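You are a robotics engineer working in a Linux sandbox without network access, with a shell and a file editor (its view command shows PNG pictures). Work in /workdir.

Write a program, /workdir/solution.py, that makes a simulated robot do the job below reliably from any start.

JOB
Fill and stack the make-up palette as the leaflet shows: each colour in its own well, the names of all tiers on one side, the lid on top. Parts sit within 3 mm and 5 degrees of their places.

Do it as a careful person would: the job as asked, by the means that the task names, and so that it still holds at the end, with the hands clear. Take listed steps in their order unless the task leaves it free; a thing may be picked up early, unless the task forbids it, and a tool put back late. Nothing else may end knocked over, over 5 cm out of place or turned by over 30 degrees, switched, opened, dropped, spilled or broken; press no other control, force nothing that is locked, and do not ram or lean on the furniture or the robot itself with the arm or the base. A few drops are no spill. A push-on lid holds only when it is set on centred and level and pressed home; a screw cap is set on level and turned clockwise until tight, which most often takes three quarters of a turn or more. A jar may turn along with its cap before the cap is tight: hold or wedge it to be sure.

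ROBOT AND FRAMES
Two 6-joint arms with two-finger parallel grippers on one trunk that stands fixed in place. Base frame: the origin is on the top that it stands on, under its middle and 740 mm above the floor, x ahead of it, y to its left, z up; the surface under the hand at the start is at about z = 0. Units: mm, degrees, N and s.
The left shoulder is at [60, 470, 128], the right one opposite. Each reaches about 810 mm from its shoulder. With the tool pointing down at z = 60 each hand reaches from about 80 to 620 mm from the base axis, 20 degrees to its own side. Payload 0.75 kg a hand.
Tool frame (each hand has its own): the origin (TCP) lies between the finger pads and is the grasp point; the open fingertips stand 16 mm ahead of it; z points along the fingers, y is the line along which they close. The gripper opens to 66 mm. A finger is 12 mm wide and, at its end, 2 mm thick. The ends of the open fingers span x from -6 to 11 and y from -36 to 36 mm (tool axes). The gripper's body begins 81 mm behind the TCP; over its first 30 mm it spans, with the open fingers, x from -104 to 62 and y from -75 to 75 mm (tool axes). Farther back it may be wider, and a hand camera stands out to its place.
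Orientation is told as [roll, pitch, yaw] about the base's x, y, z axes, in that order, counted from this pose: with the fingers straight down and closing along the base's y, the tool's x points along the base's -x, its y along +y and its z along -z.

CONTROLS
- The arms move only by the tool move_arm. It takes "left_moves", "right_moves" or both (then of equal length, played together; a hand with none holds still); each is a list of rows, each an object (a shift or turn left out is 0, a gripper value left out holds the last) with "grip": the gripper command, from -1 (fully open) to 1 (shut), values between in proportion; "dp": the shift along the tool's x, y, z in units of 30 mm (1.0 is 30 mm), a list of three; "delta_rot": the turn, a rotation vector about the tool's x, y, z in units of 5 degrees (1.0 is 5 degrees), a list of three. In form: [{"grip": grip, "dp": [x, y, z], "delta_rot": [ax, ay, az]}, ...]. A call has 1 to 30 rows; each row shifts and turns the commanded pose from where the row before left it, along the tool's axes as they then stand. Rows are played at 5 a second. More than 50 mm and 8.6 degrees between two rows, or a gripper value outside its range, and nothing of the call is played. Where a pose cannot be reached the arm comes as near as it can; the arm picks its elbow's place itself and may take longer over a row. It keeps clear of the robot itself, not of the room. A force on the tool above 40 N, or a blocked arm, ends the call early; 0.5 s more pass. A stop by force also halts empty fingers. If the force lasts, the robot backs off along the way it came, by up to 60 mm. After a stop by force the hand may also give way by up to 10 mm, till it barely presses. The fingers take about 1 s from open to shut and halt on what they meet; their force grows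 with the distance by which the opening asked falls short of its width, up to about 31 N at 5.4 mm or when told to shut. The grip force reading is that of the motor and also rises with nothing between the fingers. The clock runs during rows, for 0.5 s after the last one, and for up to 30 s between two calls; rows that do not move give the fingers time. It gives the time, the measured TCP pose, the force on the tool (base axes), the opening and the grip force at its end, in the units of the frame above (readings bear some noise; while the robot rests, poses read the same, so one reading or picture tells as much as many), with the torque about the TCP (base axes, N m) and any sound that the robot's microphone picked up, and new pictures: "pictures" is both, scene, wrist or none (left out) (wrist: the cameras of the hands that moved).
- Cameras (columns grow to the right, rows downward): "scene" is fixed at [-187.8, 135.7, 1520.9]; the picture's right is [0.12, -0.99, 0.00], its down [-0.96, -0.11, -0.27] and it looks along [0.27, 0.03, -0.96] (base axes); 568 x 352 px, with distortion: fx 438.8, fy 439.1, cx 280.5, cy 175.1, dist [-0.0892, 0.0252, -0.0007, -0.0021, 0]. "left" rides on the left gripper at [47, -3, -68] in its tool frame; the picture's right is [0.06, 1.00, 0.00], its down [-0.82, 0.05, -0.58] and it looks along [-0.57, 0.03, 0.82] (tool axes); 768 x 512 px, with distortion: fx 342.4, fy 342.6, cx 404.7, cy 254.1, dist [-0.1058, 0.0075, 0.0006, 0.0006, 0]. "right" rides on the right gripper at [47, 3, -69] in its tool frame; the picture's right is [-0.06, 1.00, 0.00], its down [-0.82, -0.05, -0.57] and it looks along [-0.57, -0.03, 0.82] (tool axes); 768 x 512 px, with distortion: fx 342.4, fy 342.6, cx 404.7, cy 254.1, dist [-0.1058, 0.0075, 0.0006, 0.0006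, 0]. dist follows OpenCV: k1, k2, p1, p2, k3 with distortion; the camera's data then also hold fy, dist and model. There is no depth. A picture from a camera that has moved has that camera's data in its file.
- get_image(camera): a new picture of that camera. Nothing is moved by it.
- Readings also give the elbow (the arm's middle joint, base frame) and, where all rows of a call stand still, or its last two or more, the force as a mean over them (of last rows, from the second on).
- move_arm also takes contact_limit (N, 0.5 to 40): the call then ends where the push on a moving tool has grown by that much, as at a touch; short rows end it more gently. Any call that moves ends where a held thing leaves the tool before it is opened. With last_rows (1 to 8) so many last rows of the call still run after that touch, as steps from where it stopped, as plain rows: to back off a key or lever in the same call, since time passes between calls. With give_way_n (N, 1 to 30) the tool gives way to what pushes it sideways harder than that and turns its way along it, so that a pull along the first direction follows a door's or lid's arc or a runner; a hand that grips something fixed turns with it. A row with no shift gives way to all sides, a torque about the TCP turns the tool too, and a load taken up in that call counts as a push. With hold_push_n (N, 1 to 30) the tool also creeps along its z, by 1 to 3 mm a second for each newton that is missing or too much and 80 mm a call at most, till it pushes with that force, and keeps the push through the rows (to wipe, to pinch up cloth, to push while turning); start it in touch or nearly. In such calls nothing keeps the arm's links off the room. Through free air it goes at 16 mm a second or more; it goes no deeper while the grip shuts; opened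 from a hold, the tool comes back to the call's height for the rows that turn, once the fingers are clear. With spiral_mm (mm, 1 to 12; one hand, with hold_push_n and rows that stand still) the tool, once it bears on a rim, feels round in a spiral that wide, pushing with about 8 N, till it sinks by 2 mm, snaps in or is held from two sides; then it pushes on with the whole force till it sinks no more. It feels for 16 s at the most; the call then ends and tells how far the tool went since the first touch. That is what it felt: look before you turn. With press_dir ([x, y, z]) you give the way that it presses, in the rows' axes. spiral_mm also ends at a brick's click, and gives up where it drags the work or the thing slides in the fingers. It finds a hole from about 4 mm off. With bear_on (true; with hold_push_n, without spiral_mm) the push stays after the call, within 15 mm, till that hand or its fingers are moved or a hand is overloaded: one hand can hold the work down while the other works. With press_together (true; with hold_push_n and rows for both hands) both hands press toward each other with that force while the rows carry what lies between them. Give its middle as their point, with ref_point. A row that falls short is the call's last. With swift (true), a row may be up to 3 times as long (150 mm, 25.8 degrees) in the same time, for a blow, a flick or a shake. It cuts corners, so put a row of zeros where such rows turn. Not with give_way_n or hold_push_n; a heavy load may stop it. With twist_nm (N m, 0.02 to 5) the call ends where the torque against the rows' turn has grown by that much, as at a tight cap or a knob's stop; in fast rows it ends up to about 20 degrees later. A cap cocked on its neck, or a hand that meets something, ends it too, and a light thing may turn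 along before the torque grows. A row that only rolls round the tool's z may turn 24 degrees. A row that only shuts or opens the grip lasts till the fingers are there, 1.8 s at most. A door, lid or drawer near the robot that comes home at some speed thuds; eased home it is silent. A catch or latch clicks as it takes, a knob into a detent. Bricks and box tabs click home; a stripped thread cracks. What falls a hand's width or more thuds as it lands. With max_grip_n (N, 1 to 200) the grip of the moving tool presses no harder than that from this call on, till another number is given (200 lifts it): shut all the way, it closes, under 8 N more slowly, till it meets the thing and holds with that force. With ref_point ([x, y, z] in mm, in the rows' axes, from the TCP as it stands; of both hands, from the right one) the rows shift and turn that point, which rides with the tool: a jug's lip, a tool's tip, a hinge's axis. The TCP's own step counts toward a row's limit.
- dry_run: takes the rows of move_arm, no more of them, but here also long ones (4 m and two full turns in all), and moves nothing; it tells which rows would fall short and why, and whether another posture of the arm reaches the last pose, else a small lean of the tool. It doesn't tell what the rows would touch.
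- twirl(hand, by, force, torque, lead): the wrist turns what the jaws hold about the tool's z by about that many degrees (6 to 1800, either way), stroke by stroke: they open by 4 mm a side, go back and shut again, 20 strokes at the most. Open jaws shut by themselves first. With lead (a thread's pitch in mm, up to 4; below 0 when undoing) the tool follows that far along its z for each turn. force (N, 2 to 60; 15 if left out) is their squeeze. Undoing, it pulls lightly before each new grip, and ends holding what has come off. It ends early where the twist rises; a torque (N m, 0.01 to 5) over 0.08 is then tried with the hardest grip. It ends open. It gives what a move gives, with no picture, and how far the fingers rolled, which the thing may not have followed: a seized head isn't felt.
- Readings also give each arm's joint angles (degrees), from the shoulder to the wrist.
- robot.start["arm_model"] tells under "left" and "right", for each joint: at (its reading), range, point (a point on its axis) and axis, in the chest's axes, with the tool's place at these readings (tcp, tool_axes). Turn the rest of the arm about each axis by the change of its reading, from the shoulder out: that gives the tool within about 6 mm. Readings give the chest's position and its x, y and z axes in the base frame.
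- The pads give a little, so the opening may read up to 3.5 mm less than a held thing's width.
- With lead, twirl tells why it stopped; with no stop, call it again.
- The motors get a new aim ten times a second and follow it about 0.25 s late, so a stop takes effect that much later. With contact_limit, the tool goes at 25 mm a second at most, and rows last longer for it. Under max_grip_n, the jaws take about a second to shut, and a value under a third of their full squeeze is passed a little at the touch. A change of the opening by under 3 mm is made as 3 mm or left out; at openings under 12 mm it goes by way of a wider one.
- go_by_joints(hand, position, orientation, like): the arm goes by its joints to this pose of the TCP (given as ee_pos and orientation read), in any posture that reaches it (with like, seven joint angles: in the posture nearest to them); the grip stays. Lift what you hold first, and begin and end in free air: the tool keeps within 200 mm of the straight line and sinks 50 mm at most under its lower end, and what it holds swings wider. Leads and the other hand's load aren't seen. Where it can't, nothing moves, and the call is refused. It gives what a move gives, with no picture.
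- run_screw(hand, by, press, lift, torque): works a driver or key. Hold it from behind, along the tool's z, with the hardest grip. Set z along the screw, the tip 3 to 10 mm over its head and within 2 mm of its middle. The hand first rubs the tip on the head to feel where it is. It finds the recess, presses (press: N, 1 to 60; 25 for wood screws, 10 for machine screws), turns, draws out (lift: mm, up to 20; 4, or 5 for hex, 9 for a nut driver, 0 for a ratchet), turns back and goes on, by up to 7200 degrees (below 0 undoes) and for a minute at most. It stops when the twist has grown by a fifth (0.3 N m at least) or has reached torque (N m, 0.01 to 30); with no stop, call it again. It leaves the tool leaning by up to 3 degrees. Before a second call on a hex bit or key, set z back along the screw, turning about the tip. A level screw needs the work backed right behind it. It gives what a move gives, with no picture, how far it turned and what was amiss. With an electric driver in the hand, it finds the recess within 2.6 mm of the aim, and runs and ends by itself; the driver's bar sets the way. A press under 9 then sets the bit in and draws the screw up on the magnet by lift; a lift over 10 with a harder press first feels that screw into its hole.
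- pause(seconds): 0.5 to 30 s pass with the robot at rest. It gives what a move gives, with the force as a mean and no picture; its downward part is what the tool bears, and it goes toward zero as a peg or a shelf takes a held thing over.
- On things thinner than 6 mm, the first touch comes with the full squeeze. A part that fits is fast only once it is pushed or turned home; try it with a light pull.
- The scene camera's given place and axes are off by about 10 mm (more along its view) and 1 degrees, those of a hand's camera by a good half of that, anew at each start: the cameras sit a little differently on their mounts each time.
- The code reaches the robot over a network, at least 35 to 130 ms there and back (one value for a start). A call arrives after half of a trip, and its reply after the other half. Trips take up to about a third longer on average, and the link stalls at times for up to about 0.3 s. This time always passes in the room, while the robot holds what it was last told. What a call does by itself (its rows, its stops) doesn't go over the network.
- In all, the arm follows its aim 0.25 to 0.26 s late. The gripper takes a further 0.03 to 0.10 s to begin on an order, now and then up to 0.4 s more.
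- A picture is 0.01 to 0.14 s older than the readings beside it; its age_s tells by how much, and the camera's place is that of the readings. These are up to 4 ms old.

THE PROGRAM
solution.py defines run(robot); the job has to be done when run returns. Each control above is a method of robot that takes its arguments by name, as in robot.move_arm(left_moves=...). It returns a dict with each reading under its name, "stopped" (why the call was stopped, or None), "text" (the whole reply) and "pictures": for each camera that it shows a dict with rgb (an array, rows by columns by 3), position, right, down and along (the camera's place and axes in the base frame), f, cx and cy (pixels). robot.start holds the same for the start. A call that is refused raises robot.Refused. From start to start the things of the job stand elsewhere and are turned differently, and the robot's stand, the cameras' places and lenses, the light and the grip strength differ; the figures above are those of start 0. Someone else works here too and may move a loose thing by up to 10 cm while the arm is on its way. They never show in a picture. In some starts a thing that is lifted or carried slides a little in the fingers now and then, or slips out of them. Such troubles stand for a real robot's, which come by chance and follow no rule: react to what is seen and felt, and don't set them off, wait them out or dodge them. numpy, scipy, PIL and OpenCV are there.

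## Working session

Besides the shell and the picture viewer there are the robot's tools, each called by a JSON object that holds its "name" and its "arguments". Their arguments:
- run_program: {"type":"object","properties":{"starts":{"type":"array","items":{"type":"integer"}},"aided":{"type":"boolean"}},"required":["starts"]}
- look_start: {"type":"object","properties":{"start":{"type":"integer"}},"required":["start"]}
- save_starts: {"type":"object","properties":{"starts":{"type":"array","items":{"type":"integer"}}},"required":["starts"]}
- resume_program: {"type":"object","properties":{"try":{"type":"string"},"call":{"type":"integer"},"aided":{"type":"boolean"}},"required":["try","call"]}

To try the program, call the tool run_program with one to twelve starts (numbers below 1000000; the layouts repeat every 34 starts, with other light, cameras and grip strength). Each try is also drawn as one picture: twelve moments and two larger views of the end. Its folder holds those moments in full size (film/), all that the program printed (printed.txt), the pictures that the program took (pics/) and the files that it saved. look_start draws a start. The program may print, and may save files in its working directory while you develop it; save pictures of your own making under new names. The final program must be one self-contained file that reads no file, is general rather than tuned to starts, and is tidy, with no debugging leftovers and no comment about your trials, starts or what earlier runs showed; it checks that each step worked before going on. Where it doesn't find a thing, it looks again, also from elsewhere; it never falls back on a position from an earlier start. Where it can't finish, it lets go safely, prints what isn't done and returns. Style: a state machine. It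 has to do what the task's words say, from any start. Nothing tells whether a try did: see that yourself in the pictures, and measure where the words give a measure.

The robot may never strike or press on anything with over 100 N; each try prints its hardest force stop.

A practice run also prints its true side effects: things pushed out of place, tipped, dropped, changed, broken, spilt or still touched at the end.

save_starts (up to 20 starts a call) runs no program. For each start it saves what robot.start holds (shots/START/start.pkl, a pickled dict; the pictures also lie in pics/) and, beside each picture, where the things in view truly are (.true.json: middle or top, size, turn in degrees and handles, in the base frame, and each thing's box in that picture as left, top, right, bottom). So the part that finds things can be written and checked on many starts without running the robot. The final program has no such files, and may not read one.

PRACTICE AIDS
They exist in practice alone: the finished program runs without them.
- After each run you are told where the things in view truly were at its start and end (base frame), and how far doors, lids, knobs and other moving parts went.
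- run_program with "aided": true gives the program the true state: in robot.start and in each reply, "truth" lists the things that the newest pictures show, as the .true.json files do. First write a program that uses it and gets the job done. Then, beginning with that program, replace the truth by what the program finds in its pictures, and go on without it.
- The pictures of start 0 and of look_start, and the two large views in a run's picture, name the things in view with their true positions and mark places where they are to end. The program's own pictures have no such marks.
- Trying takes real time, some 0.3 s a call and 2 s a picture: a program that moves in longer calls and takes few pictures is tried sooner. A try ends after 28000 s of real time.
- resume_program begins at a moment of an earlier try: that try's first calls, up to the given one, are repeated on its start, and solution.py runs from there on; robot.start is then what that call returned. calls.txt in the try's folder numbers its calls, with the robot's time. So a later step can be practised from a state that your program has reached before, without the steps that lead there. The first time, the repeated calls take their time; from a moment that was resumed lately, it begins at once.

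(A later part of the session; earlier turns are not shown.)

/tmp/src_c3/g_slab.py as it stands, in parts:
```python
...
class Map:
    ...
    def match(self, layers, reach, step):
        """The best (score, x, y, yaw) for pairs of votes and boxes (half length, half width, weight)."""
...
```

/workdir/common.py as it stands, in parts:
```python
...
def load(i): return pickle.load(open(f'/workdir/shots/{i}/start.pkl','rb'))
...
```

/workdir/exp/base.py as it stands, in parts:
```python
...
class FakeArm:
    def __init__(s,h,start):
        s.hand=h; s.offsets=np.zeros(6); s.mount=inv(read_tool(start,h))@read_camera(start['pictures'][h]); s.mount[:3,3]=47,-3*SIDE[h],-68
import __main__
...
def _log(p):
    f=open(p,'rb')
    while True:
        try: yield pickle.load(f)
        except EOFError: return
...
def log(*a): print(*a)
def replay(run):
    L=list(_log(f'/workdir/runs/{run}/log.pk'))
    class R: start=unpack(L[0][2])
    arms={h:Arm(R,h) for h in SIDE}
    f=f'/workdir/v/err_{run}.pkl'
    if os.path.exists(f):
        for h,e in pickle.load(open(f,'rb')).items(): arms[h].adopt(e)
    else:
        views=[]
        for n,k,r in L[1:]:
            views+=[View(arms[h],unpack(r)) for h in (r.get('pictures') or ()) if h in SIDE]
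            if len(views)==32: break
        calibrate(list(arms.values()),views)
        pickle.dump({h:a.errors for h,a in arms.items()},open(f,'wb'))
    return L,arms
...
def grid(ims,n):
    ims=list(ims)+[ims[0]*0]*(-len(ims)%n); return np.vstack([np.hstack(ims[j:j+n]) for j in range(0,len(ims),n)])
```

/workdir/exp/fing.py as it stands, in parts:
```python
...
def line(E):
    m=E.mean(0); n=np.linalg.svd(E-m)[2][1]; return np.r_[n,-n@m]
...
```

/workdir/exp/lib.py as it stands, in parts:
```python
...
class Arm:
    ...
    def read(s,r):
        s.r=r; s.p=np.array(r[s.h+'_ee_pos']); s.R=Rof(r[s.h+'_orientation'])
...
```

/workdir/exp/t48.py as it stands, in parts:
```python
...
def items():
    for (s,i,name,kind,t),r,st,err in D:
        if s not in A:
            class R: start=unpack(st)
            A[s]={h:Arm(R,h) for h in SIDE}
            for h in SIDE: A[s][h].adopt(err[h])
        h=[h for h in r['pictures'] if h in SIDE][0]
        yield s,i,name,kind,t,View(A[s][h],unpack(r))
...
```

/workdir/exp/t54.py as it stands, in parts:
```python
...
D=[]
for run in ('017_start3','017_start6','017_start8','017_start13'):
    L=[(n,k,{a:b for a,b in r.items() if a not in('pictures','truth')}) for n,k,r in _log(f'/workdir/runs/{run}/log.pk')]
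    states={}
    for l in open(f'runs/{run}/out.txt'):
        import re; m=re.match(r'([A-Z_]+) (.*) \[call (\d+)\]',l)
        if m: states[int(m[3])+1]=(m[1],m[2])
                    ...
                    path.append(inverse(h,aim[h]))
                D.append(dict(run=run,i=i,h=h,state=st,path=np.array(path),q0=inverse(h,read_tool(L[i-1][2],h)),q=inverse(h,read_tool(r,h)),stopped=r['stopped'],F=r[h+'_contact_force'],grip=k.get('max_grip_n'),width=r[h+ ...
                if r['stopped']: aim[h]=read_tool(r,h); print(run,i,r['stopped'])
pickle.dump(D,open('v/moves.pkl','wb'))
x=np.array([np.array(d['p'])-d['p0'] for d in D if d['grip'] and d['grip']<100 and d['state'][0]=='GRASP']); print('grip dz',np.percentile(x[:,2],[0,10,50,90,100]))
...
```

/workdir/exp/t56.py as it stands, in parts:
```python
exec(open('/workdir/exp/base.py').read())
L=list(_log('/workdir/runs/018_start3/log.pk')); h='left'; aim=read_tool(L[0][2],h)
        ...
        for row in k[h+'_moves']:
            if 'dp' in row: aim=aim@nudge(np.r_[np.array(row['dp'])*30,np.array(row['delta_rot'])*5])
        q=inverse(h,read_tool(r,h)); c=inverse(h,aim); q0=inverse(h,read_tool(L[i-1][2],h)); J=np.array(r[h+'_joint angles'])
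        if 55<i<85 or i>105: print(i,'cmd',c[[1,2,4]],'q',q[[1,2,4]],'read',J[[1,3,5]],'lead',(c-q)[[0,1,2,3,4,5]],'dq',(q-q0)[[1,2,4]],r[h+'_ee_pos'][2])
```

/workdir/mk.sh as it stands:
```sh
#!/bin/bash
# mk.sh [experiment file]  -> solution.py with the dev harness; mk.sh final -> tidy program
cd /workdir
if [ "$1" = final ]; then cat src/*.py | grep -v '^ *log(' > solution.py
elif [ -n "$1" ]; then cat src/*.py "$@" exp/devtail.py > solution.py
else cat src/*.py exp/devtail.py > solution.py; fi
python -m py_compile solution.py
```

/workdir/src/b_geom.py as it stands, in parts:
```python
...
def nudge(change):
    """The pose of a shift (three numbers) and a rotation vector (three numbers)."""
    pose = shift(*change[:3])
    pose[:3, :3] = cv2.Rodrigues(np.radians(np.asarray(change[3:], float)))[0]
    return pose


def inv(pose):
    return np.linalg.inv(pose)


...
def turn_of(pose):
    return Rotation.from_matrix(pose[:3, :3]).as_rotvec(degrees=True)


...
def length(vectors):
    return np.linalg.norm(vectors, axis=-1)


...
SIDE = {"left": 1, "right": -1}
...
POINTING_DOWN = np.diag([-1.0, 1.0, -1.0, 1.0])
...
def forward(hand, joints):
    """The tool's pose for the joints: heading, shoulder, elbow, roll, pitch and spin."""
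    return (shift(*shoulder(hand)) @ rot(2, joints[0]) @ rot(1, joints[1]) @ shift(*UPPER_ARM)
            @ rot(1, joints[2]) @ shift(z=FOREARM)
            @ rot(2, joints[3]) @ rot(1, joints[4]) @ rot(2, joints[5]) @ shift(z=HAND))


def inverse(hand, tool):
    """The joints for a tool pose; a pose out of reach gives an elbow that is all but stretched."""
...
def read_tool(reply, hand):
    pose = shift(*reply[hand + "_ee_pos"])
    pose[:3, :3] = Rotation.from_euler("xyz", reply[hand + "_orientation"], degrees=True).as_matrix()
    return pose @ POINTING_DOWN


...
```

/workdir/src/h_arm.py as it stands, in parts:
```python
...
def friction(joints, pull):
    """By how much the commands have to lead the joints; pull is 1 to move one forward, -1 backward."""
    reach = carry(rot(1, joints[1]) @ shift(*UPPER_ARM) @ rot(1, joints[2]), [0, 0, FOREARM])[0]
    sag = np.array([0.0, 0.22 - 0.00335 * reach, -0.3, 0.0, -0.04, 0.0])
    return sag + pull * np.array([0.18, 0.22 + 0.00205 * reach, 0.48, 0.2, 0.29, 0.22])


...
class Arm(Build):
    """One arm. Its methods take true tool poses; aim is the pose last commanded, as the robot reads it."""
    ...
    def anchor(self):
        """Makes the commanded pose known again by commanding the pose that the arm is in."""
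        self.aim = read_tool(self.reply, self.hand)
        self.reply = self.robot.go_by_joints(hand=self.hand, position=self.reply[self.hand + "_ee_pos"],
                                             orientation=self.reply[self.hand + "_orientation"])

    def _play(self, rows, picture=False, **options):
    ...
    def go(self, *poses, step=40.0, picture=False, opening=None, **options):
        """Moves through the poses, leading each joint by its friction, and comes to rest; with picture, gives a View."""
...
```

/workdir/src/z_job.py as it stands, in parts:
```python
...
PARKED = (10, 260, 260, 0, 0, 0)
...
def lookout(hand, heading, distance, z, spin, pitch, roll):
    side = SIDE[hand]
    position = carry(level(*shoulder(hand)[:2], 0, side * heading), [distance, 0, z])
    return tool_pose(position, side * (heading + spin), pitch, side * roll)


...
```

```bash
cd /workdir && cat > exp/t55.py <<'E'
exec(open('/workdir/exp/base.py').read())
import re
def torques(hand,q,F,T):
    tool=forward(hand,q); out=[]
    for d in np.eye(6)*1e-3:
        m=forward(hand,q+d); out.append((np.dot(F,m[:3,3]-tool[:3,3])/1000+np.dot(T,np.radians(turn_of(m@inv(tool)))))/np.radians(1e-3))
    return np.array(out)
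D=[]
for run in ('017_start3','017_start6','017_start8','017_start13'):
    L=[(n,k,{a:b for a,b in r.items() if a not in('pictures','truth')}) for n,k,r in _log(f'/workdir/runs/{run}/log.pk')]
    states={}
    for l in open(f'runs/{run}/out.txt'):
        m=re.match(r'([A-Z_]+) (.*) \[call (\d+)\]',l)
        if m: states[int(m[3])+1]=(m[1],m[2])
    aim={h:read_tool(L[0][2],h) for h in SIDE}; st=None
    for i,(n,k,r) in enumerate(L):
        st=states.get(i,st)
        for h in SIDE:
            if h+'_moves' in k and 'refused' not in r:
                path=[]
                for row in k[h+'_moves']:
                    if 'dp' in row: aim[h]=aim[h]@nudge(np.r_[np.array(row['dp'])*30,np.array(row['delta_rot'])*5])
                    path.append(inverse(h,aim[h]))
                q=inverse(h,read_tool(r,h))
                D.append(dict(run=run,i=i,h=h,state=st,path=np.array(path),q0=inverse(h,read_tool(L[i-1][2],h)),q=q,stopped=r['stopped'],F=r[h+'_contact_force'],T=r[h+'_wrist_torque'],tau=torques(h,q,r[h+'_contact_force'],r[h+'_wrist_torque']),grip=k.get('max_grip_n'),width=r[h+'_width'],dt=r['time_s']-L[i-1][2]['time_s'],limit=k.get('contact_limit'),p0=L[i-1][2][h+'_ee_pos'],p=r[h+'_ee_pos'],aim=aim[h].copy(),J=r[h+'_joint angles']))
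                if r['stopped']: aim[h]=read_tool(r,h)
pickle.dump(D,open('v/moves.pkl','wb'))
def plot(x,y,title,W=420,H=320,col=None):
    im=np.full((H,W,3),255,np.uint8); x0,x1=np.percentile(x,[0.3,99.7]); y0,y1=np.percentile(y,[0.3,99.7])
    f=lambda a,b:(int(20+(a-x0)/(x1-x0)*(W-40)),int(H-20-(b-y0)/(y1-y0)*(H-40)))
    cv2.line(im,f(x0,0),f(x1,0),(200,200,200)); cv2.line(im,f(0,y0),f(0,y1),(200,200,200))
    for k,(a,b) in enumerate(zip(x,y)): cv2.circle(im,f(a,b),1,(0,0,0) if col is None else col[k],-1)
    cv2.putText(im,f'{title} x[{x0:.2f},{x1:.2f}] y[{y0:.2f},{y1:.2f}]',(4,12),0,0.42,(0,0,0)); return im
tau=np.array([d['tau'] for d in D]); lead=np.array([d['path'][-1]-d['q']-friction(d['q'],0) for d in D])
col=[(0,0,255) if d['q'][2]<50 else (160,90,0) for d in D]
cv2.imwrite('v/a.png',grid([plot(tau[:,j],lead[:,j],f'j{j}',col=col) for j in range(6)],3))
E
timeout 500 python3 exp/t55.py
```

```text
(no output)
```

View /workdir/v/a.png

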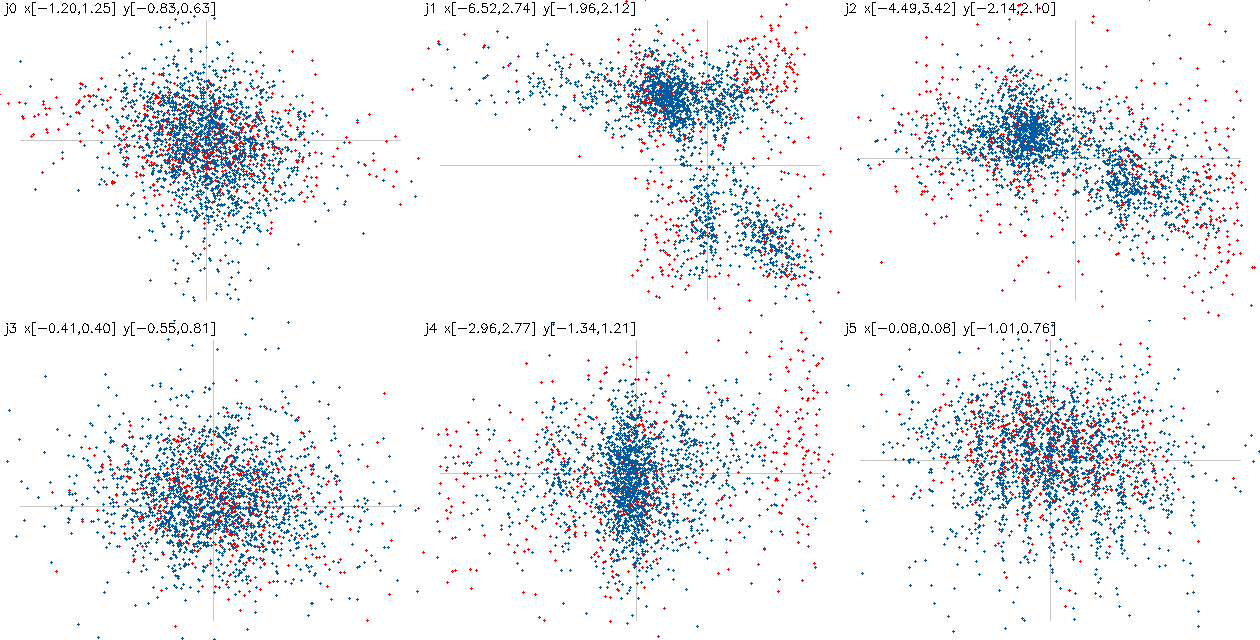

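```bash
cd /workdir && cat > exp/t56.py <<'E'
exec(open('/workdir/exp/base.py').read())
D=pickle.load(open('v/moves.pkl','rb'))
def plot(x,y,title,W=640,H=240,col=None):
    im=np.full((H,W,3),255,np.uint8); x0,x1=np.percentile(x,[0,100]); y0,y1=np.percentile(y,[0.3,99.7])
    f=lambda a,b:(int(20+(a-x0)/(x1-x0)*(W-40)),int(H-20-(b-y0)/(y1-y0)*(H-40)))
    cv2.line(im,f(x0,0),f(x1,0),(200,200,200))
    for k,(a,b) in enumerate(zip(x,y)): cv2.circle(im,f(a,b),2,(0,0,0) if col is None else col[k],-1)
    cv2.putText(im,f'{title} x[{x0:.2f},{x1:.2f}] y[{y0:.2f},{y1:.2f}]',(4,12),0,0.42,(0,0,0)); return im
E=[d for d in D if d['run']=='017_start3' and 200<d['i']<480]
lead=np.array([d['path'][-1]-d['q']-friction(d['q'],0) for d in E]); x=np.array([d['i'] for d in E])
ims=[]
for j in range(6):
    col=[(0,0,255) if (d['q']-d['q0'])[j]>0.3 else (255,0,0) if (d['q']-d['q0'])[j]<-0.3 else (120,120,120) for d in E]
    ims.append(plot(x,lead[:,j],f'j{j}',col=col))
cv2.imwrite('v/a.png',grid(ims,2))
for d in E[180:215]:
    J=np.array(d['J'])
    print(d['i'],d['h'][0],d['state'][0][:5],len(d['path']),'dq',(d['q']-d['q0']),'lead',d['path'][-1]-d['q']-friction(d['q'],0),'J-q',(J[[0,1,3,4,5,6]]-d['q']).round(1),J[2])
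E
timeout 500 python3 exp/t56.py
```

```text
381 r LIFT 5 dq [-0.08 -2.02 -3.24  0.12  4.51  0.03] lead [ 0.11 -1.61  0.22 -0.32 -0.03  0.59] J-q [ 0.1  0.1 -0.2 -0.1  0.2  0. ] 0.0
382 r ALIGN 17 dq [ 44.88   0.91  -9.81 -19.52  17.21  65.89] lead [ 0.23  1.15 -0.3  -0.21  0.24  0.28] J-q [-0.   0.1  0.   0.  -0.1 -0.1] 0.0
383 r PUT_B 2 dq [ 0.    0.04 -0.09  0.    0.05 -0.01] lead [ 0.23  1.12 -0.22 -0.22  0.19  0.29] J-q [-0.   0.1  0.   0.  -0.  -0.1] 0.0
384 r LIFT 5 dq [-0.01  0.37 -6.19  0.29  5.54 -1.56] lead [ 0.23  1.61 -1.41 -0.03  0.93 -0.35] J-q [-0.   0.1 -0.1  0.1  0.1 -0.1] 0.0
385 r LIFT 17 dq [-45.03   0.02  14.97  19.29 -21.47 -64.47] lead [ 0.02  0.93  0.92  0.15 -0.53 -0.05] J-q [ 0.   0.2 -0.3 -0.   0.1 -0. ] 0.0
386 r LOWER 5 dq [ 0.04  0.02  2.64  0.11 -2.67  0.11] lead [ 0.22  0.66  0.35  0.11 -0.19  0.21] J-q [-0.   0.2 -0.1 -0.1  0.   0.1] 0.0
387 r LOWER 4 dq [ 0.24 -0.01  0.01 -0.12 -0.24  0.18] lead [ 0.15  0.88  0.26  0.22 -0.49  0.02] J-q [ 0.   0.2 -0.2 -0.   0.1 -0. ] 0.0
388 r LOWER 4 dq [-0.07  0.48 -0.17 -0.02 -0.21  0.01] lead [-0.07  0.69  0.71  0.37 -1.01 -0.41] J-q [-0.   0.1 -0.1 -0.   0.1 -0. ] 0.0
389 r LOWER 4 dq [-0.02  0.53  0.63  0.06 -1.86 -0.28] lead [-0.04  0.9   0.96  0.38 -0.57 -0.24] J-q [ 0.   0.1 -0.1  0.   0.1  0. ] 0.0
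390 r LOWER 4 dq [ 0.01  0.12  0.21  0.02 -0.32 -0.04] lead [-0.04  0.94  0.95  0.37 -0.59 -0.24] J-q [ 0.   0.  -0.   0.  -0.1 -0. ] 0.0
391 r RELEA 2 dq [-0.05  0.04  0.11  0.22 -0.11 -0.08] lead [ 0.    0.9   0.83  0.15 -0.48 -0.15] J-q [-0.   0.1 -0.1  0.1  0.1 -0. ] 0.0
392 r RELEA 5 dq [-0.04 -1.38 -0.69  0.07  1.6  -0.08] lead [ 0.04 -1.23 -0.49 -0.08  0.33  0.25] J-q [ 0.   0.1 -0.1  0.   0.1 -0.1] 0.0
393 r APPRO 4 dq [ 0.13 -1.78 -4.27 -1.02  5.8   0.88] lead [ 0.34 -1.13 -0.11 -0.4  -0.01  0.76] J-q [-0.   0.1 -0.1 -0.1 -0.  -0. ] 0.0
394 r GRASP 5 dq [ 0.17  1.92  3.06 -0.06 -4.23  0.54] lead [ 0.39  1.34  0.22 -0.17 -0.32  0.26] J-q [ 0.   0.1 -0.2 -0.1  0.2  0. ] 0.0
395 r GRASP 4 dq [ 0.03  0.7   0.31  0.18 -1.77 -0.93] lead [ 0.3   1.1   0.65  0.08 -0.35  0.11] J-q [-0.   0.  -0.1  0.   0.1 -0. ] 0.0
396 r GRASP 4 dq [-0.02  0.16  1.69  0.21 -1.73  0.  ] lead [ 0.2   1.27  0.22  0.04 -0.06  0.51] J-q [-0.   0.1 -0.2 -0.1  0.1  0.1] 0.0
397 r GRASP 2 dq [ 0.09  0.27 -0.06  0.1   0.1   0.11] lead [ 0.12  1.    0.28 -0.06 -0.16  0.4 ] J-q [ 0.   0.1 -0.2 -0.1 -0.   0. ] 0.0
398 r LIFT 5 dq [-0.05 -1.61 -4.03 -0.33  5.    0.69] lead [ 0.16 -1.74  0.6  -0.06 -0.22  0.26] J-q [-0.   0.1 -0.2 -0.1  0.2 -0. ] 0.0
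399 r ALIGN 17 dq [ 44.36  -0.61  -6.89 -18.84  15.27  64.6 ] lead [ 0.3   1.55 -1.35 -0.24  1.03  0.27] J-q [-0.   0.1 -0.2 -0.   0.1 -0. ] 0.0
400 r PUT_B 2 dq [ 0.03 -0.04  0.07 -0.09 -0.08  0.05] lead [ 0.27  1.58 -1.42 -0.15  1.12  0.22] J-q [-0.   0.2 -0.3  0.1  0.2 -0.1] 0.0
401 r LIFT 5 dq [ 0.02  0.56 -6.52  0.4   5.93 -1.74] lead [ 0.24  1.7  -1.57  0.    1.07 -0.18] J-q [-0.1  0.2 -0.4  0.1  0.2 -0.2] 0.0
402 r LIFT 17 dq [-44.68   1.24  12.92  19.25 -20.28 -63.78] lead [ 0.03  0.92  0.79  0.13 -0.35  0.11] J-q [ 0.   0.2 -0.2  0.   0.1 -0.1] 0.0
403 r LOWER 5 dq [ 0.12  0.04  1.7  -0.03 -1.99  0.61] lead [ 0.19  0.4   1.06  0.21 -0.54 -0.14] J-q [ 0.   0.  -0.1  0.   0.  -0.1] 0.0
404 r LOWER 4 dq [-0.01 -0.03  1.03  0.25 -1.13 -0.9 ] lead [ 0.27  0.27  0.87  0.09 -0.47  0.07] J-q [ 0.   0.1 -0.1 -0.   0.1  0. ] 0.0
405 r LOWER 4 dq [ 0.03 -0.01  0.27 -0.02 -0.49  0.47] lead [ 0.32  0.93  0.68 -0.11 -0.35  0.34] J-q [-0.   0.2 -0.2  0.   0.1 -0. ] 0.0
406 r LOWER 4 dq [ 0.1   0.51  1.36 -0.04 -1.99  0.02] lead [ 0.22  1.14  0.32  0.08 -0.08  0.  ] J-q [-0.   0.2 -0.3  0.1  0.2 -0.1] 0.0
407 r RELEA 2 dq [-0.04  0.2  -0.2   0.2   0.24 -0.14] lead [ 0.27  0.94  0.52 -0.12 -0.32  0.14] J-q [ 0.   0.1 -0.1 -0.   0.   0.1] 0.0
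408 r RELEA 5 dq [ 0.   -1.01 -1.6  -0.19  2.29  0.25] lead [ 0.26 -1.56  0.1  -0.1  -0.21  0.24] J-q [ 0.   0.2 -0.3 -0.1  0.2  0. ] 0.0
409 r APPRO 4 dq [ 0.22 -1.61 -3.69 -1.23  4.72  0.58] lead [ 0.42 -1.51 -0.05 -0.27  0.08  0.4 ] J-q [ 0.   0.2 -0.3 -0.   0.2 -0.1] 0.0
410 r GRASP 5 dq [ 0.15  1.2   3.01  0.15 -3.49 -0.07] lead [ 0.33  0.84  1.25  0.03 -0.99  0.3 ] J-q [ 0.1  0.1 -0.2 -0.1  0.1  0. ] 0.0
411 r GRASP 4 dq [ 0.02  0.53  1.46  0.15 -2.59 -0.06] lead [ 0.14  0.66  1.3   0.16 -0.85  0.04] J-q [ 0.   0.1 -0.1 -0.   0.1 -0. ] 0.0
412 r GRASP 4 dq [-0.08  0.51  0.59  0.07 -1.3  -0.3 ] lead [ 0.02  0.66  1.54  0.17 -0.94 -0.03] J-q [-0.1  0.2 -0.2  0.   0.2 -0.1] 0.0
413 r GRASP 2 dq [-0.06 -0.01  1.03  0.3  -0.88 -0.3 ] lead [ 0.08  0.66  0.51 -0.13 -0.06  0.28] J-q [-0.   0.2 -0.2  0.   0.1 -0. ] 0.0
414 r LIFT 5 dq [-0.02 -1.72 -4.   -0.34  5.38  0.83] lead [ 0.09 -1.9   0.87 -0.12 -0.52  0.11] J-q [ 0.   0.1 -0.2 -0.   0.1 -0.1] 0.0
415 r ALIGN 17 dq [ 44.44   0.22  -8.72 -19.73  16.45  64.23] lead [ 0.24  1.43 -1.01 -0.05  0.8   0.31] J-q [-0.   0.2 -0.3  0.1  0.2 -0.1] 0.0
```

View /workdir/v/a.png

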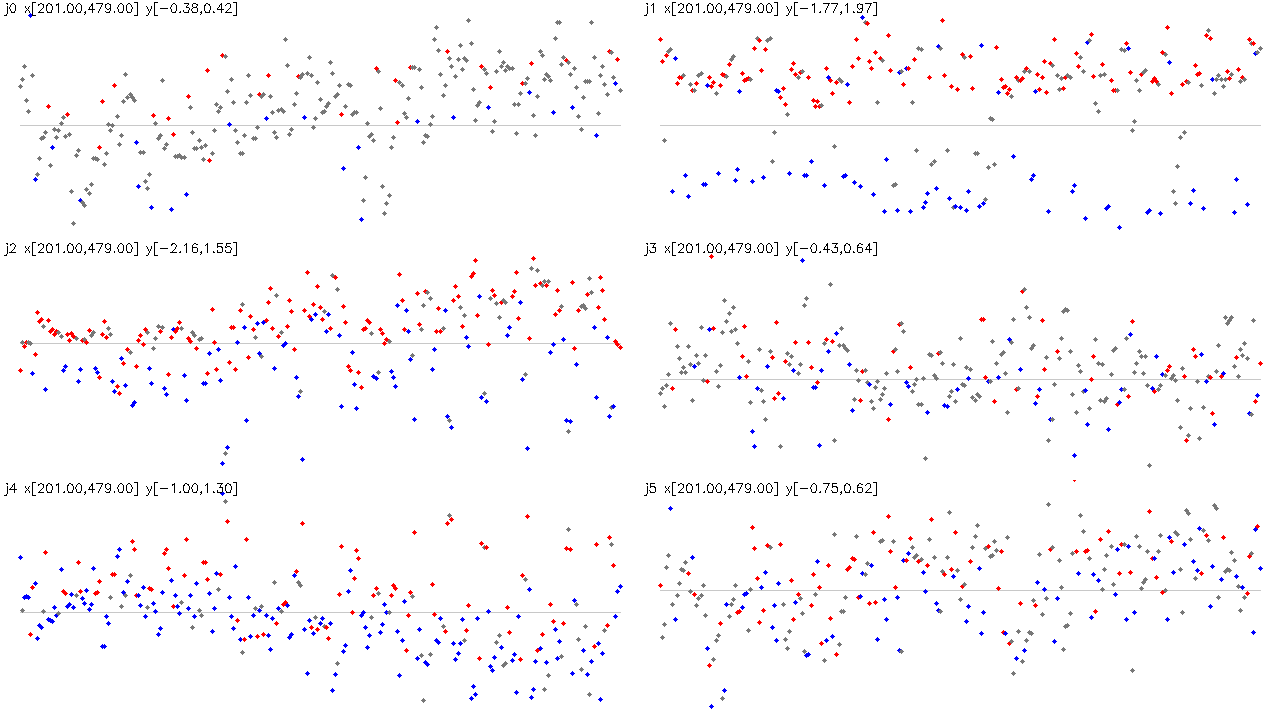

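```bash
cd /workdir && cat > exp/t57.py <<'E'
exec(open('/workdir/exp/base.py').read())
D=pickle.load(open('v/moves.pkl','rb'))
# long-term drift, in the base frame and in the tool frame
for run in ('017_start3','017_start6','017_start8','017_start13'):
  for h in SIDE:
    E=[d for d in D if d['run']==run and d['h']==h]
    out=[]
    for d in E:
        q=d['q']; path=d['path']; prev=d['q0']
        s=np.sign(q-d['q0'])*(np.abs(q-d['q0'])>0.3)
        m=forward(h,q+friction(q,s)); a=d['aim']
        out.append(np.r_[a[:3,3]-m[:3,3],turn_of(a@inv(m))])
    out=np.array(out)
    print(run,h,len(E))
    for k in range(0,len(E)-20,50): print('   ',E[k]['i'],np.median(out[k:k+50],0),'sd',out[k:k+50].std(0))
E
timeout 500 python3 exp/t57.py; head -c 1500 runs/017_start3/calls.txt
```

```text
017_start3 left 338
    2 [ 0.02  0.36  0.63  0.14  0.09 -0.01] sd [1.69 1.63 6.54 0.65 0.52 0.2 ]
    73 [-0.28  0.46  0.48  0.11  0.15  0.04] sd [1.32 1.21 4.23 0.5  0.38 0.21]
    123 [ 0.06 -0.02  0.64  0.19  0.03 -0.02] sd [1.33 1.54 4.75 0.64 0.33 0.21]
    229 [-0.11 -0.32  0.82  0.08 -0.1   0.03] sd [1.81 1.84 3.88 0.61 0.38 0.21]
    366 [ 0.67 -0.04 -0.08  0.08  0.01  0.12] sd [1.67 1.48 4.35 0.54 0.41 0.22]
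    573 [ 0.52 -0.2   0.48 -0.1  -0.16  0.11] sd [1.37 1.52 7.29 0.67 0.53 0.18]
    637 [ 0.51  0.4  -0.4   0.11 -0.02  0.06] sd [1.61 1.53 3.93 0.59 0.29 0.17]
017_start3 right 364
    4 [ 0.66  0.3  -0.13 -0.07  0.04 -0.03] sd [2.03 1.75 9.82 0.71 0.62 0.19]
    162 [ 0.17  0.18  0.45  0.07 -0.04 -0.12] sd [1.74 1.43 8.8  0.79 0.49 0.15]
    296 [-0.93  0.5  -0.04 -0.02  0.08  0.01] sd [1.21 1.3  8.98 0.71 0.57 0.24]
    346 [-1.69  0.58 -0.57 -0.    0.06 -0.02] sd [1.55 1.34 8.31 0.71 0.48 0.19]
    413 [-2.03  0.38 -1.93 -0.07  0.19 -0.09] sd [1.17 1.13 8.57 0.54 0.64 0.2 ]
    463 [-2.15  1.1  -1.47 -0.09  0.17  0.02] sd [1.34 0.88 8.35 0.6  0.55 0.19]
    513 [-1.91 -0.59 -1.11 -0.1   0.2  -0.15] sd [2.08 1.38 5.75 0.65 0.32 0.17]
017_start6 left 268
    2 [ 0.05  0.06  0.88  0.09  0.09 -0.08] sd [2.93 2.34 8.32 0.71 0.56 0.19]
    90 [-0.66 -0.78  1.04  0.04  0.09 -0.19] sd [1.8  1.47 8.6  0.75 0.55 0.19]
    159 [-1.21 -0.25 -0.7   0.01  0.11 -0.09] sd [2.26 1.64 5.99 0.57 0.34 0.16]
    243 [-0.92 -1.33 -1.23  0.24  0.04 -0.14] sd [1.34 1.64 6.5  0.61 0.44 0.17]
    293 [-0.31 -1.05 -0.77  0.22 -0.04 -0.32] sd [1.67 1.76 6.44 0.67 0.4  0.16]
017_start6 right 207
    4 [ 0.67 -0.38  0.29 -0.05  0.07 -0.04] sd [2.12 1.34 4.93 0.45 0.46 0.19]
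    126 [-0.19 -0.09  0.51 -0.01  0.19 -0.14] sd [1.93 1.64 3.67 0.55 0.33 0.19]
    317 [-1.   -0.12 -0.14 -0.1   0.06 -0.09] sd [2.02 1.99 4.77 0.59 0.38 0.18]
    421 [-1.04  0.76 -0.5  -0.14  0.17 -0.17] sd [2.2  1.9  6.   0.63 0.58 0.2 ]
017_start8 left 280
    2 [-0.41 -0.25  0.62 -0.12 -0.05 -0.02] sd [1.8  1.28 9.05 0.74 0.68 0.2 ]
    72 [-0.13  0.02 -0.18  0.01  0.1  -0.07] sd [1.93 1.46 6.12 0.6  0.41 0.16]
    124 [-0.93 -0.14 -0.47  0.07  0.1  -0.14] sd [1.76 1.39 5.26 0.65 0.34 0.19]
    217 [-0.53 -0.16 -0.34 -0.07  0.12 -0.12] sd [1.97 1.21 6.74 0.68 0.36 0.19]
    288 [-1.63  0.44 -1.74  0.23  0.25  0.02] sd [2.07 1.55 4.95 0.55 0.29 0.22]
    355 [-1.26 -0.14 -1.63  0.21  0.34 -0.05] sd [3.24 1.13 4.81 0.52 0.24 0.17]
017_start8 right 293
    4 [-0.35  0.19 -0.04 -0.01  0.07  0.07] sd [1.97 1.41 7.53 0.62 0.62 0.15]
    165 [-1.33 -0.42 -1.31 -0.2   0.12  0.08] sd [2.09 1.37 6.3  0.62 0.45 0.22]
    323 [-0.28  0.2  -0.59  0.01  0.    0.03] sd [1.78 1.02 5.71 0.7  0.36 0.17]
    425 [-1.7  -0.22 -2.13 -0.3   0.01  0.  ] sd [1.47 1.5  6.98 0.64 0.51 0.23]
    479 [-1.49  0.27 -1.04 -0.22  0.01 -0.  ] sd [1.62 1.47 6.7  0.59 0.49 0.18]
    531 [-1.12  0.77 -0.36 -0.14  0.12  0.04] sd [1.76 1.38 6.79 0.64 0.46 0.18]
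017_start13 left 553
    2 [-0.29  0.55 -0.91  0.23  0.07  0.01] sd [1.95 1.64 6.93 0.55 0.57 0.18]
    72 [-0.57 -0.34 -2.61  0.21 -0.02 -0.06] sd [1.44 1.83 3.18 0.44 0.35 0.16]
    122 [-0.13 -0.11 -1.41  0.16 -0.02 -0.08] sd [1.39 1.99 3.28 0.46 0.26 0.25]
    172 [-0.25  0.55 -1.52  0.11 -0.12 -0.01] sd [1.45 1.68 4.67 0.49 0.43 0.18]
    222 [-0.17 -0.06 -1.9   0.07 -0.16 -0.09] sd [1.86 1.55 7.11 0.54 0.43 0.17]
    272 [-0.38 -0.26 -2.63  0.17 -0.2  -0.11] sd [1.49 1.45 6.1  0.56 0.43 0.2 ]
    322 [-0.72 -0.2  -0.98  0.12 -0.18 -0.21] sd [1.54 1.93 2.67 0.44 0.29 0.19]
    372 [-1.31  0.13 -1.66  0.03 -0.11 -0.06] sd [1.72 1.66 6.84 0.64 0.31 0.2 ]
    425 [-0.98  0.27 -0.09  0.03 -0.12 -0.1 ] sd [1.51 1.7  6.42 0.65 0.25 0.17]
    475 [-1.98 -0.3  -1.05  0.15 -0.04 -0.1 ] sd [1.97 1.9  6.04 0.54 0.28 0.19]
    525 [-1.05  0.45 -0.65  0.32 -0.17 -0.16] sd [1.41 1.77 4.13 0.52 0.23 0.2 ]
017_start13 right 70
    4 [-0.87  0.38 -0.93 -0.06  0.18 -0.07] sd [2.51 2.25 8.78 0.76 0.62 0.21]
1 0.8 s go_by_joints
2 3.2 s move_arm
3 4.0 s go_by_joints
4 5.8 s move_arm
5 8.5 s move_arm
6 10.9 s move_arm
7 14.0 s move_arm
8 16.8 s move_arm
9 19.5 s move_arm
10 22.3 s move_arm
11 24.7 s move_arm
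12 26.9 s move_arm
13 29.9 s move_arm
14 32.6 s move_arm
15 35.4 s move_arm
16 38.4 s move_arm
17 41.2 s move_arm
18 44.2 s move_arm
19 46.5 s move_arm
20 49.5 s move_arm
21 53.0 s move_arm
22 55.7 s move_arm
23 58.1 s move_arm
24 61.2 s move_arm
25 64.0 s move_arm
26 66.7 s move_arm
27 69.5 s move_arm
28 72.0 s move_arm
29 74.2 s move_arm
30 77.2 s move_arm
31 79.9 s move_arm
32 82.7 s move_arm
33 85.7 s move_arm
34 88.6 s move_arm
35 91.6 s move_arm
36 93.8 s move_arm
37 96.9 s move_arm
38 100.3 s move_arm
39 134.4 s move_arm
40 139.0 s move_arm
41 142.8 s move_arm
42 144.4 s move_arm
43 145.8 s move_arm
44 147.2 s move_arm
45 149.0 s move_arm
46 150.6 s move_arm
47 153.2 s move_arm
48 154.8 s move_arm
49 156.2 s move_arm
50 157.6 s move_arm
51 159.0 s move_arm
52 160.3 s move_arm
53 161.8 s move_arm
54 163.2 s move_arm
55 164.8 s move_arm
56 166.2 s move_arm
57 167.8 s move_arm
58 169.2 s move_arm
59 170.6 s move_arm
60 171.9 s move_arm
61 173.3 s move_arm
62 174.7 s move_arm
63 176.1 s move_arm
64 177.6 s move_arm
65 178.9 s move_arm
66 180.1 s move_arm
67 181.7 s move_arm
68 183.1 s move_arm
69 185.8 s move_arm
70 187.4 s move_arm
71 188.8 s move_arm
72 190.1 s move_arm
73 191.9 s move_arm
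74 193.5 s move_arm
75 196.2 s move_arm
76 197.8 s move_arm
77 199.2 s move_arm
78 
```

```bash
cd /workdir && cat > exp/t58.py <<'E'
exec(open('/workdir/exp/base.py').read())
D=pickle.load(open('v/moves.pkl','rb'))
def jac(h,q):
    t=forward(h,q); return np.array([(forward(h,q+d)[:3,3]-t[:3,3])/1e-3 for d in np.eye(6)*1e-3]).T
for d in D:
    d['Jc']=jac(d['h'],d['q']); d['sag']=np.array([friction(p,0) for p in d['path']]); d['band']=np.array([friction(p,1) for p in d['path']])-d['sag']
pickle.dump(D,open('v/moves2.pkl','wb'))
def evaluate(alpha,scale=np.ones(6),verbose=False):
    R=[]
    for run in ('017_start3','017_start6','017_start8','017_start13'):
        for h in SIDE:
            off=np.zeros(6)
            for d in [d for d in D if d['run']==run and d['h']==h]:
                q=d['q0'].copy()
                for p,s,b in zip(d['path'],d['sag'],d['band']): q=np.clip(q,p-s-off-b*scale,p-s-off+b*scale)
                e=d['q']-q
                if not d['grip'] and not d['limit']:
                    off-=alpha*e
                    if d['state'][0] in('GRASP','LOWER') and len(d['path'])<=5: R.append(np.r_[d['Jc']@e,e,d['q'][2]])
    R=np.array(R); return R
for alpha in (0,0.1,0.2,0.4,0.7,1.0):
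  for sc in (0.8,1,1.2):
    R=evaluate(alpha,np.ones(6)*sc); far=R[:,9]<55
    print(alpha,sc,'near',(~far).sum(),'z',np.percentile(np.abs(R[~far,2]),[50,90,99]),'xy',np.percentile(length(R[~far,:2]),[50,90,99]),'far',far.sum(),'z',np.percentile(np.abs(R[far,2]),[50,90,99]),'xy',np.percentile(length(R[far,:2]),[50,90,99]),'sd',R[:,3:9].std(0))
E
timeout 580 python3 exp/t58.py
```

```text
0 0.8 near 578 z [1.03 2.64 4.23] xy [0.96 2.04 3.57] far 325 z [1.69 4.53 9.91] xy [1.2  2.68 3.68] sd [0.13 0.31 0.49 0.17 0.36 0.23]
0 1 near 578 z [1.18 2.81 4.66] xy [0.97 1.96 3.67] far 325 z [ 1.97  5.36 11.13] xy [1.19 2.63 4.01] sd [0.12 0.29 0.48 0.17 0.36 0.23]
0 1.2 near 578 z [2.26 4.99 7.3 ] xy [1.15 2.22 3.92] far 325 z [ 3.6   7.51 11.07] xy [1.27 2.75 4.65] sd [0.12 0.32 0.47 0.18 0.37 0.24]
0.1 0.8 near 578 z [0.94 2.47 3.82] xy [0.88 1.87 2.85] far 325 z [1.74 4.22 9.57] xy [0.93 2.26 3.46] sd [0.1  0.28 0.44 0.15 0.32 0.21]
0.1 1 near 578 z [0.74 2.15 4.05] xy [0.85 1.71 2.82] far 325 z [ 1.46  4.99 10.48] xy [0.95 2.17 3.55] sd [0.1  0.26 0.43 0.16 0.32 0.21]
0.1 1.2 near 578 z [1.53 3.42 5.99] xy [0.93 1.84 3.09] far 325 z [ 3.06  6.6  11.12] xy [1.11 2.41 3.98] sd [0.1  0.29 0.43 0.17 0.32 0.22]
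0.2 0.8 near 578 z [0.88 2.38 3.94] xy [0.87 1.79 2.86] far 325 z [1.7  4.39 9.26] xy [0.88 2.07 3.56] sd [0.1  0.28 0.43 0.16 0.31 0.21]
0.2 1 near 578 z [0.7  2.04 4.29] xy [0.8  1.67 2.75] far 325 z [ 1.66  5.28 10.48] xy [0.92 2.22 3.67] sd [0.09 0.26 0.42 0.16 0.32 0.21]
0.2 1.2 near 578 z [1.4  3.23 6.29] xy [0.87 1.78 3.07] far 325 z [ 2.96  7.06 11.83] xy [1.09 2.48 4.03] sd [0.1  0.29 0.42 0.17 0.32 0.22]
0.4 0.8 near 578 z [0.77 2.24 4.54] xy [0.79 1.73 2.73] far 325 z [1.69 4.96 9.46] xy [0.94 1.98 3.46] sd [0.09 0.28 0.41 0.16 0.31 0.21]
0.4 1 near 578 z [0.66 1.84 4.47] xy [0.75 1.57 2.75] far 325 z [ 1.84  5.02 12.01] xy [0.92 2.19 3.56] sd [0.09 0.26 0.41 0.17 0.32 0.22]
0.4 1.2 near 578 z [1.09 2.93 6.14] xy [0.85 1.77 2.93] far 325 z [ 2.74  7.83 13.61] xy [1.12 2.44 3.83] sd [0.1  0.3  0.41 0.18 0.33 0.23]
0.7 0.8 near 578 z [0.58 2.17 4.79] xy [0.82 1.66 2.89] far 325 z [ 1.62  5.36 12.73] xy [0.88 2.01 3.47] sd [0.09 0.28 0.42 0.17 0.33 0.23]
0.7 1 near 578 z [0.56 1.76 4.47] xy [0.8  1.65 2.75] far 325 z [ 1.89  5.53 14.59] xy [1.07 2.19 3.6 ] sd [0.1  0.27 0.42 0.19 0.34 0.24]
0.7 1.2 near 578 z [0.82 2.67 6.67] xy [0.88 1.91 2.88] far 325 z [ 2.44  9.1  16.74] xy [1.22 2.47 4.13] sd [0.11 0.34 0.43 0.21 0.35 0.26]
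1.0 0.8 near 578 z [0.58 2.1  5.39] xy [0.83 1.8  3.29] far 325 z [ 1.78  6.01 16.29] xy [1.   2.24 3.97] sd [0.1  0.3  0.45 0.19 0.37 0.26]
1.0 1 near 578 z [0.56 1.92 5.39] xy [0.9  1.82 3.3 ] far 325 z [ 1.94  6.4  17.06] xy [1.14 2.56 3.89] sd [0.12 0.31 0.46 0.21 0.37 0.28]
1.0 1.2 near 578 z [0.6  2.51 7.1 ] xy [0.97 2.16 3.68] far 325 z [ 2.3   9.88 20.53] xy [1.34 3.11 4.51] sd [0.14 0.39 0.47 0.24 0.38 0.3 ]
```

```bash
cd /workdir && cat > exp/e21.py <<'E'
def run(robot):
    arms=[Arm(robot,h) for h in SIDE]
    for a in arms: a.anchor(); a.go(lookout(a.hand,*PARKED))
    a=arms[0]; g=lambda w:1-2*w/66
    tiny=lambda s:{'dp':[0,0,s*0.002]}
    def byjoints():
        o=Rotation.from_matrix((a.aim@POINTING_DOWN)[:3,:3]).as_euler('xyz',degrees=True)
        a.reply=robot.go_by_joints(hand=a.hand,position=a.aim[:3,3].tolist(),orientation=o.tolist())
    modes={'still':lambda:a._play([{}]*4),'tiny':lambda:a._play([tiny(1),tiny(-1),tiny(1),tiny(-1)]),
      'same':lambda:a._play([{'grip':g(45)},{}]),'samemax':lambda:a._play([{'grip':g(45)},{}],max_grip_n=12),
      'small':lambda:a._play([{'grip':g(38)},{}]),'shut':lambda:a._play([{'grip':1},{}],max_grip_n=200),'joints':byjoints}
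    rng=np.random.default_rng(0)
    for dist in (320,540,560):
        for rep in range(2):
          for mode,f in modes.items():
            hd=-50+rng.uniform(-5,5); dd=dist+rng.uniform(-5,5)
            T=lambda z: lookout('left',hd,dd,z,30,0,0)
            a.go(T(120),opening=45,max_grip_n=200); a.go(T(90)); a.go(T(80)); z=a.tool[2,3]; q=a.joints; t=a.reply['time_s']
            lead=inverse(a.hand,a.aim)-q-friction(q,0)
            f(); print(dist,'%-8s'%mode,'err %5.1f'%(z-80),'dz %5.1f'%(a.tool[2,3]-z),'dt %.1f'%(a.reply['time_s']-t),'lead',lead,'dq',a.joints-q)
E
./mk.sh exp/e21.py
```

```text
(no output)
```

{"name": "run_program", "arguments": {"starts": [3], "aided": true}}

```text
start 3: the program ran to its end; ended at 243 s after 172 calls; force stops 0; side effects: none; picture: runs/019_start3/film.png
truly, at the start (base frame, mm): palette base middle [221.0, 118.0, 11.0], turned -5.0 degrees; pink blush pan middle [350.0, 35.0, 5.0], turned 27.0 degrees; beige blush pan middle [425.0, 81.0, 5.0], turned -172.0 degrees; orange blush pan middle [501.0, 333.0, 5.0], turned -143.0 degrees; pink palette tier middle [258.0, 502.0, 11.0], turned -75.0 degrees; yellow eyeshadow pan middle [648.0, -108.0, 6.0], turned -7.0 degrees; orange eyeshadow pan middle [265.0, 217.0, 6.0], turned 107.0 degrees; red eyeshadow pan middle [403.0, -202.0, 6.0], turned 69.0 degrees; brown eyeshadow pan middle [237.0, 355.0, 6.0], turned -171.0 degrees; teal palette tier middle [355.0, 410.0, 11.0], turned -90.0 degrees; silver eyeshadow pan middle [554.0, -157.0, 6.0], turned -122.0 degrees; green eyeshadow pan middle [137.0, 223.0, 6.0], turned 128.0 degrees; blue eyeshadow pan middle [567.0, -102.0, 6.0], turned -54.0 degrees; purple eyeshadow pan middle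 [454.0, 184.0, 6.0], turned 168.0 degrees; black eyeshadow pan middle [504.0, 116.0, 6.0], turned -41.0 degrees; white palette tier middle [175.0, -177.0, 11.0], turned 145.0 degrees
truly, at the end (base frame, mm): palette base middle [221.0, 118.0, 11.0], turned -5.0 degrees; pink blush pan middle [350.0, 35.0, 5.0], turned 27.0 degrees; beige blush pan middle [425.0, 81.0, 5.0], turned -172.0 degrees; orange blush pan middle [501.0, 333.0, 5.0], turned -143.0 degrees; pink palette tier middle [258.0, 502.0, 11.0], turned -75.0 degrees; cream eyeshadow pan middle [477.0, 473.0, 6.0], turned 172.0 degrees; yellow eyeshadow pan middle [648.0, -108.0, 6.0], turned -7.0 degrees; orange eyeshadow pan middle [265.0, 217.0, 6.0], turned 107.0 degrees; red eyeshadow pan middle [403.0, -202.0, 6.0], turned 69.0 degrees; brown eyeshadow pan middle [237.0, 355.0, 6.0], turned -171.0 degrees; teal palette tier middle [355.0, 410.0, 11.0], turned -90.0 degrees; silver eyeshadow pan middle [554.0, -157.0, 6.0], turned -122.0 degrees; green eyeshadow pan middle [137.0, 223.0, 6.0], turned 128.0 degrees; blue eyeshadow pan middle [567.0, -102.0, 6.0], turned -54.0 degrees; purple eyeshadow pan middle [454.0, 184.0, 6.0], turned 168.0 degrees; white palette tier middle [175.0, -177.0, 11.0], turned 145.0 degrees
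calls 172 real 125
0.23  0.37 -0.39  0.03  0.39 -0.08] dq [ 0.17  0.11 -0.26 -0.1   0.32  0.08]
560 joints   err  -0.4 dz  -0.1 dt 0.8 lead [-0.13  0.03 -0.13 -0.02  0.27  0.36] dq [-0.01 -0.02  0.06 -0.   -0.04  0.09]
```

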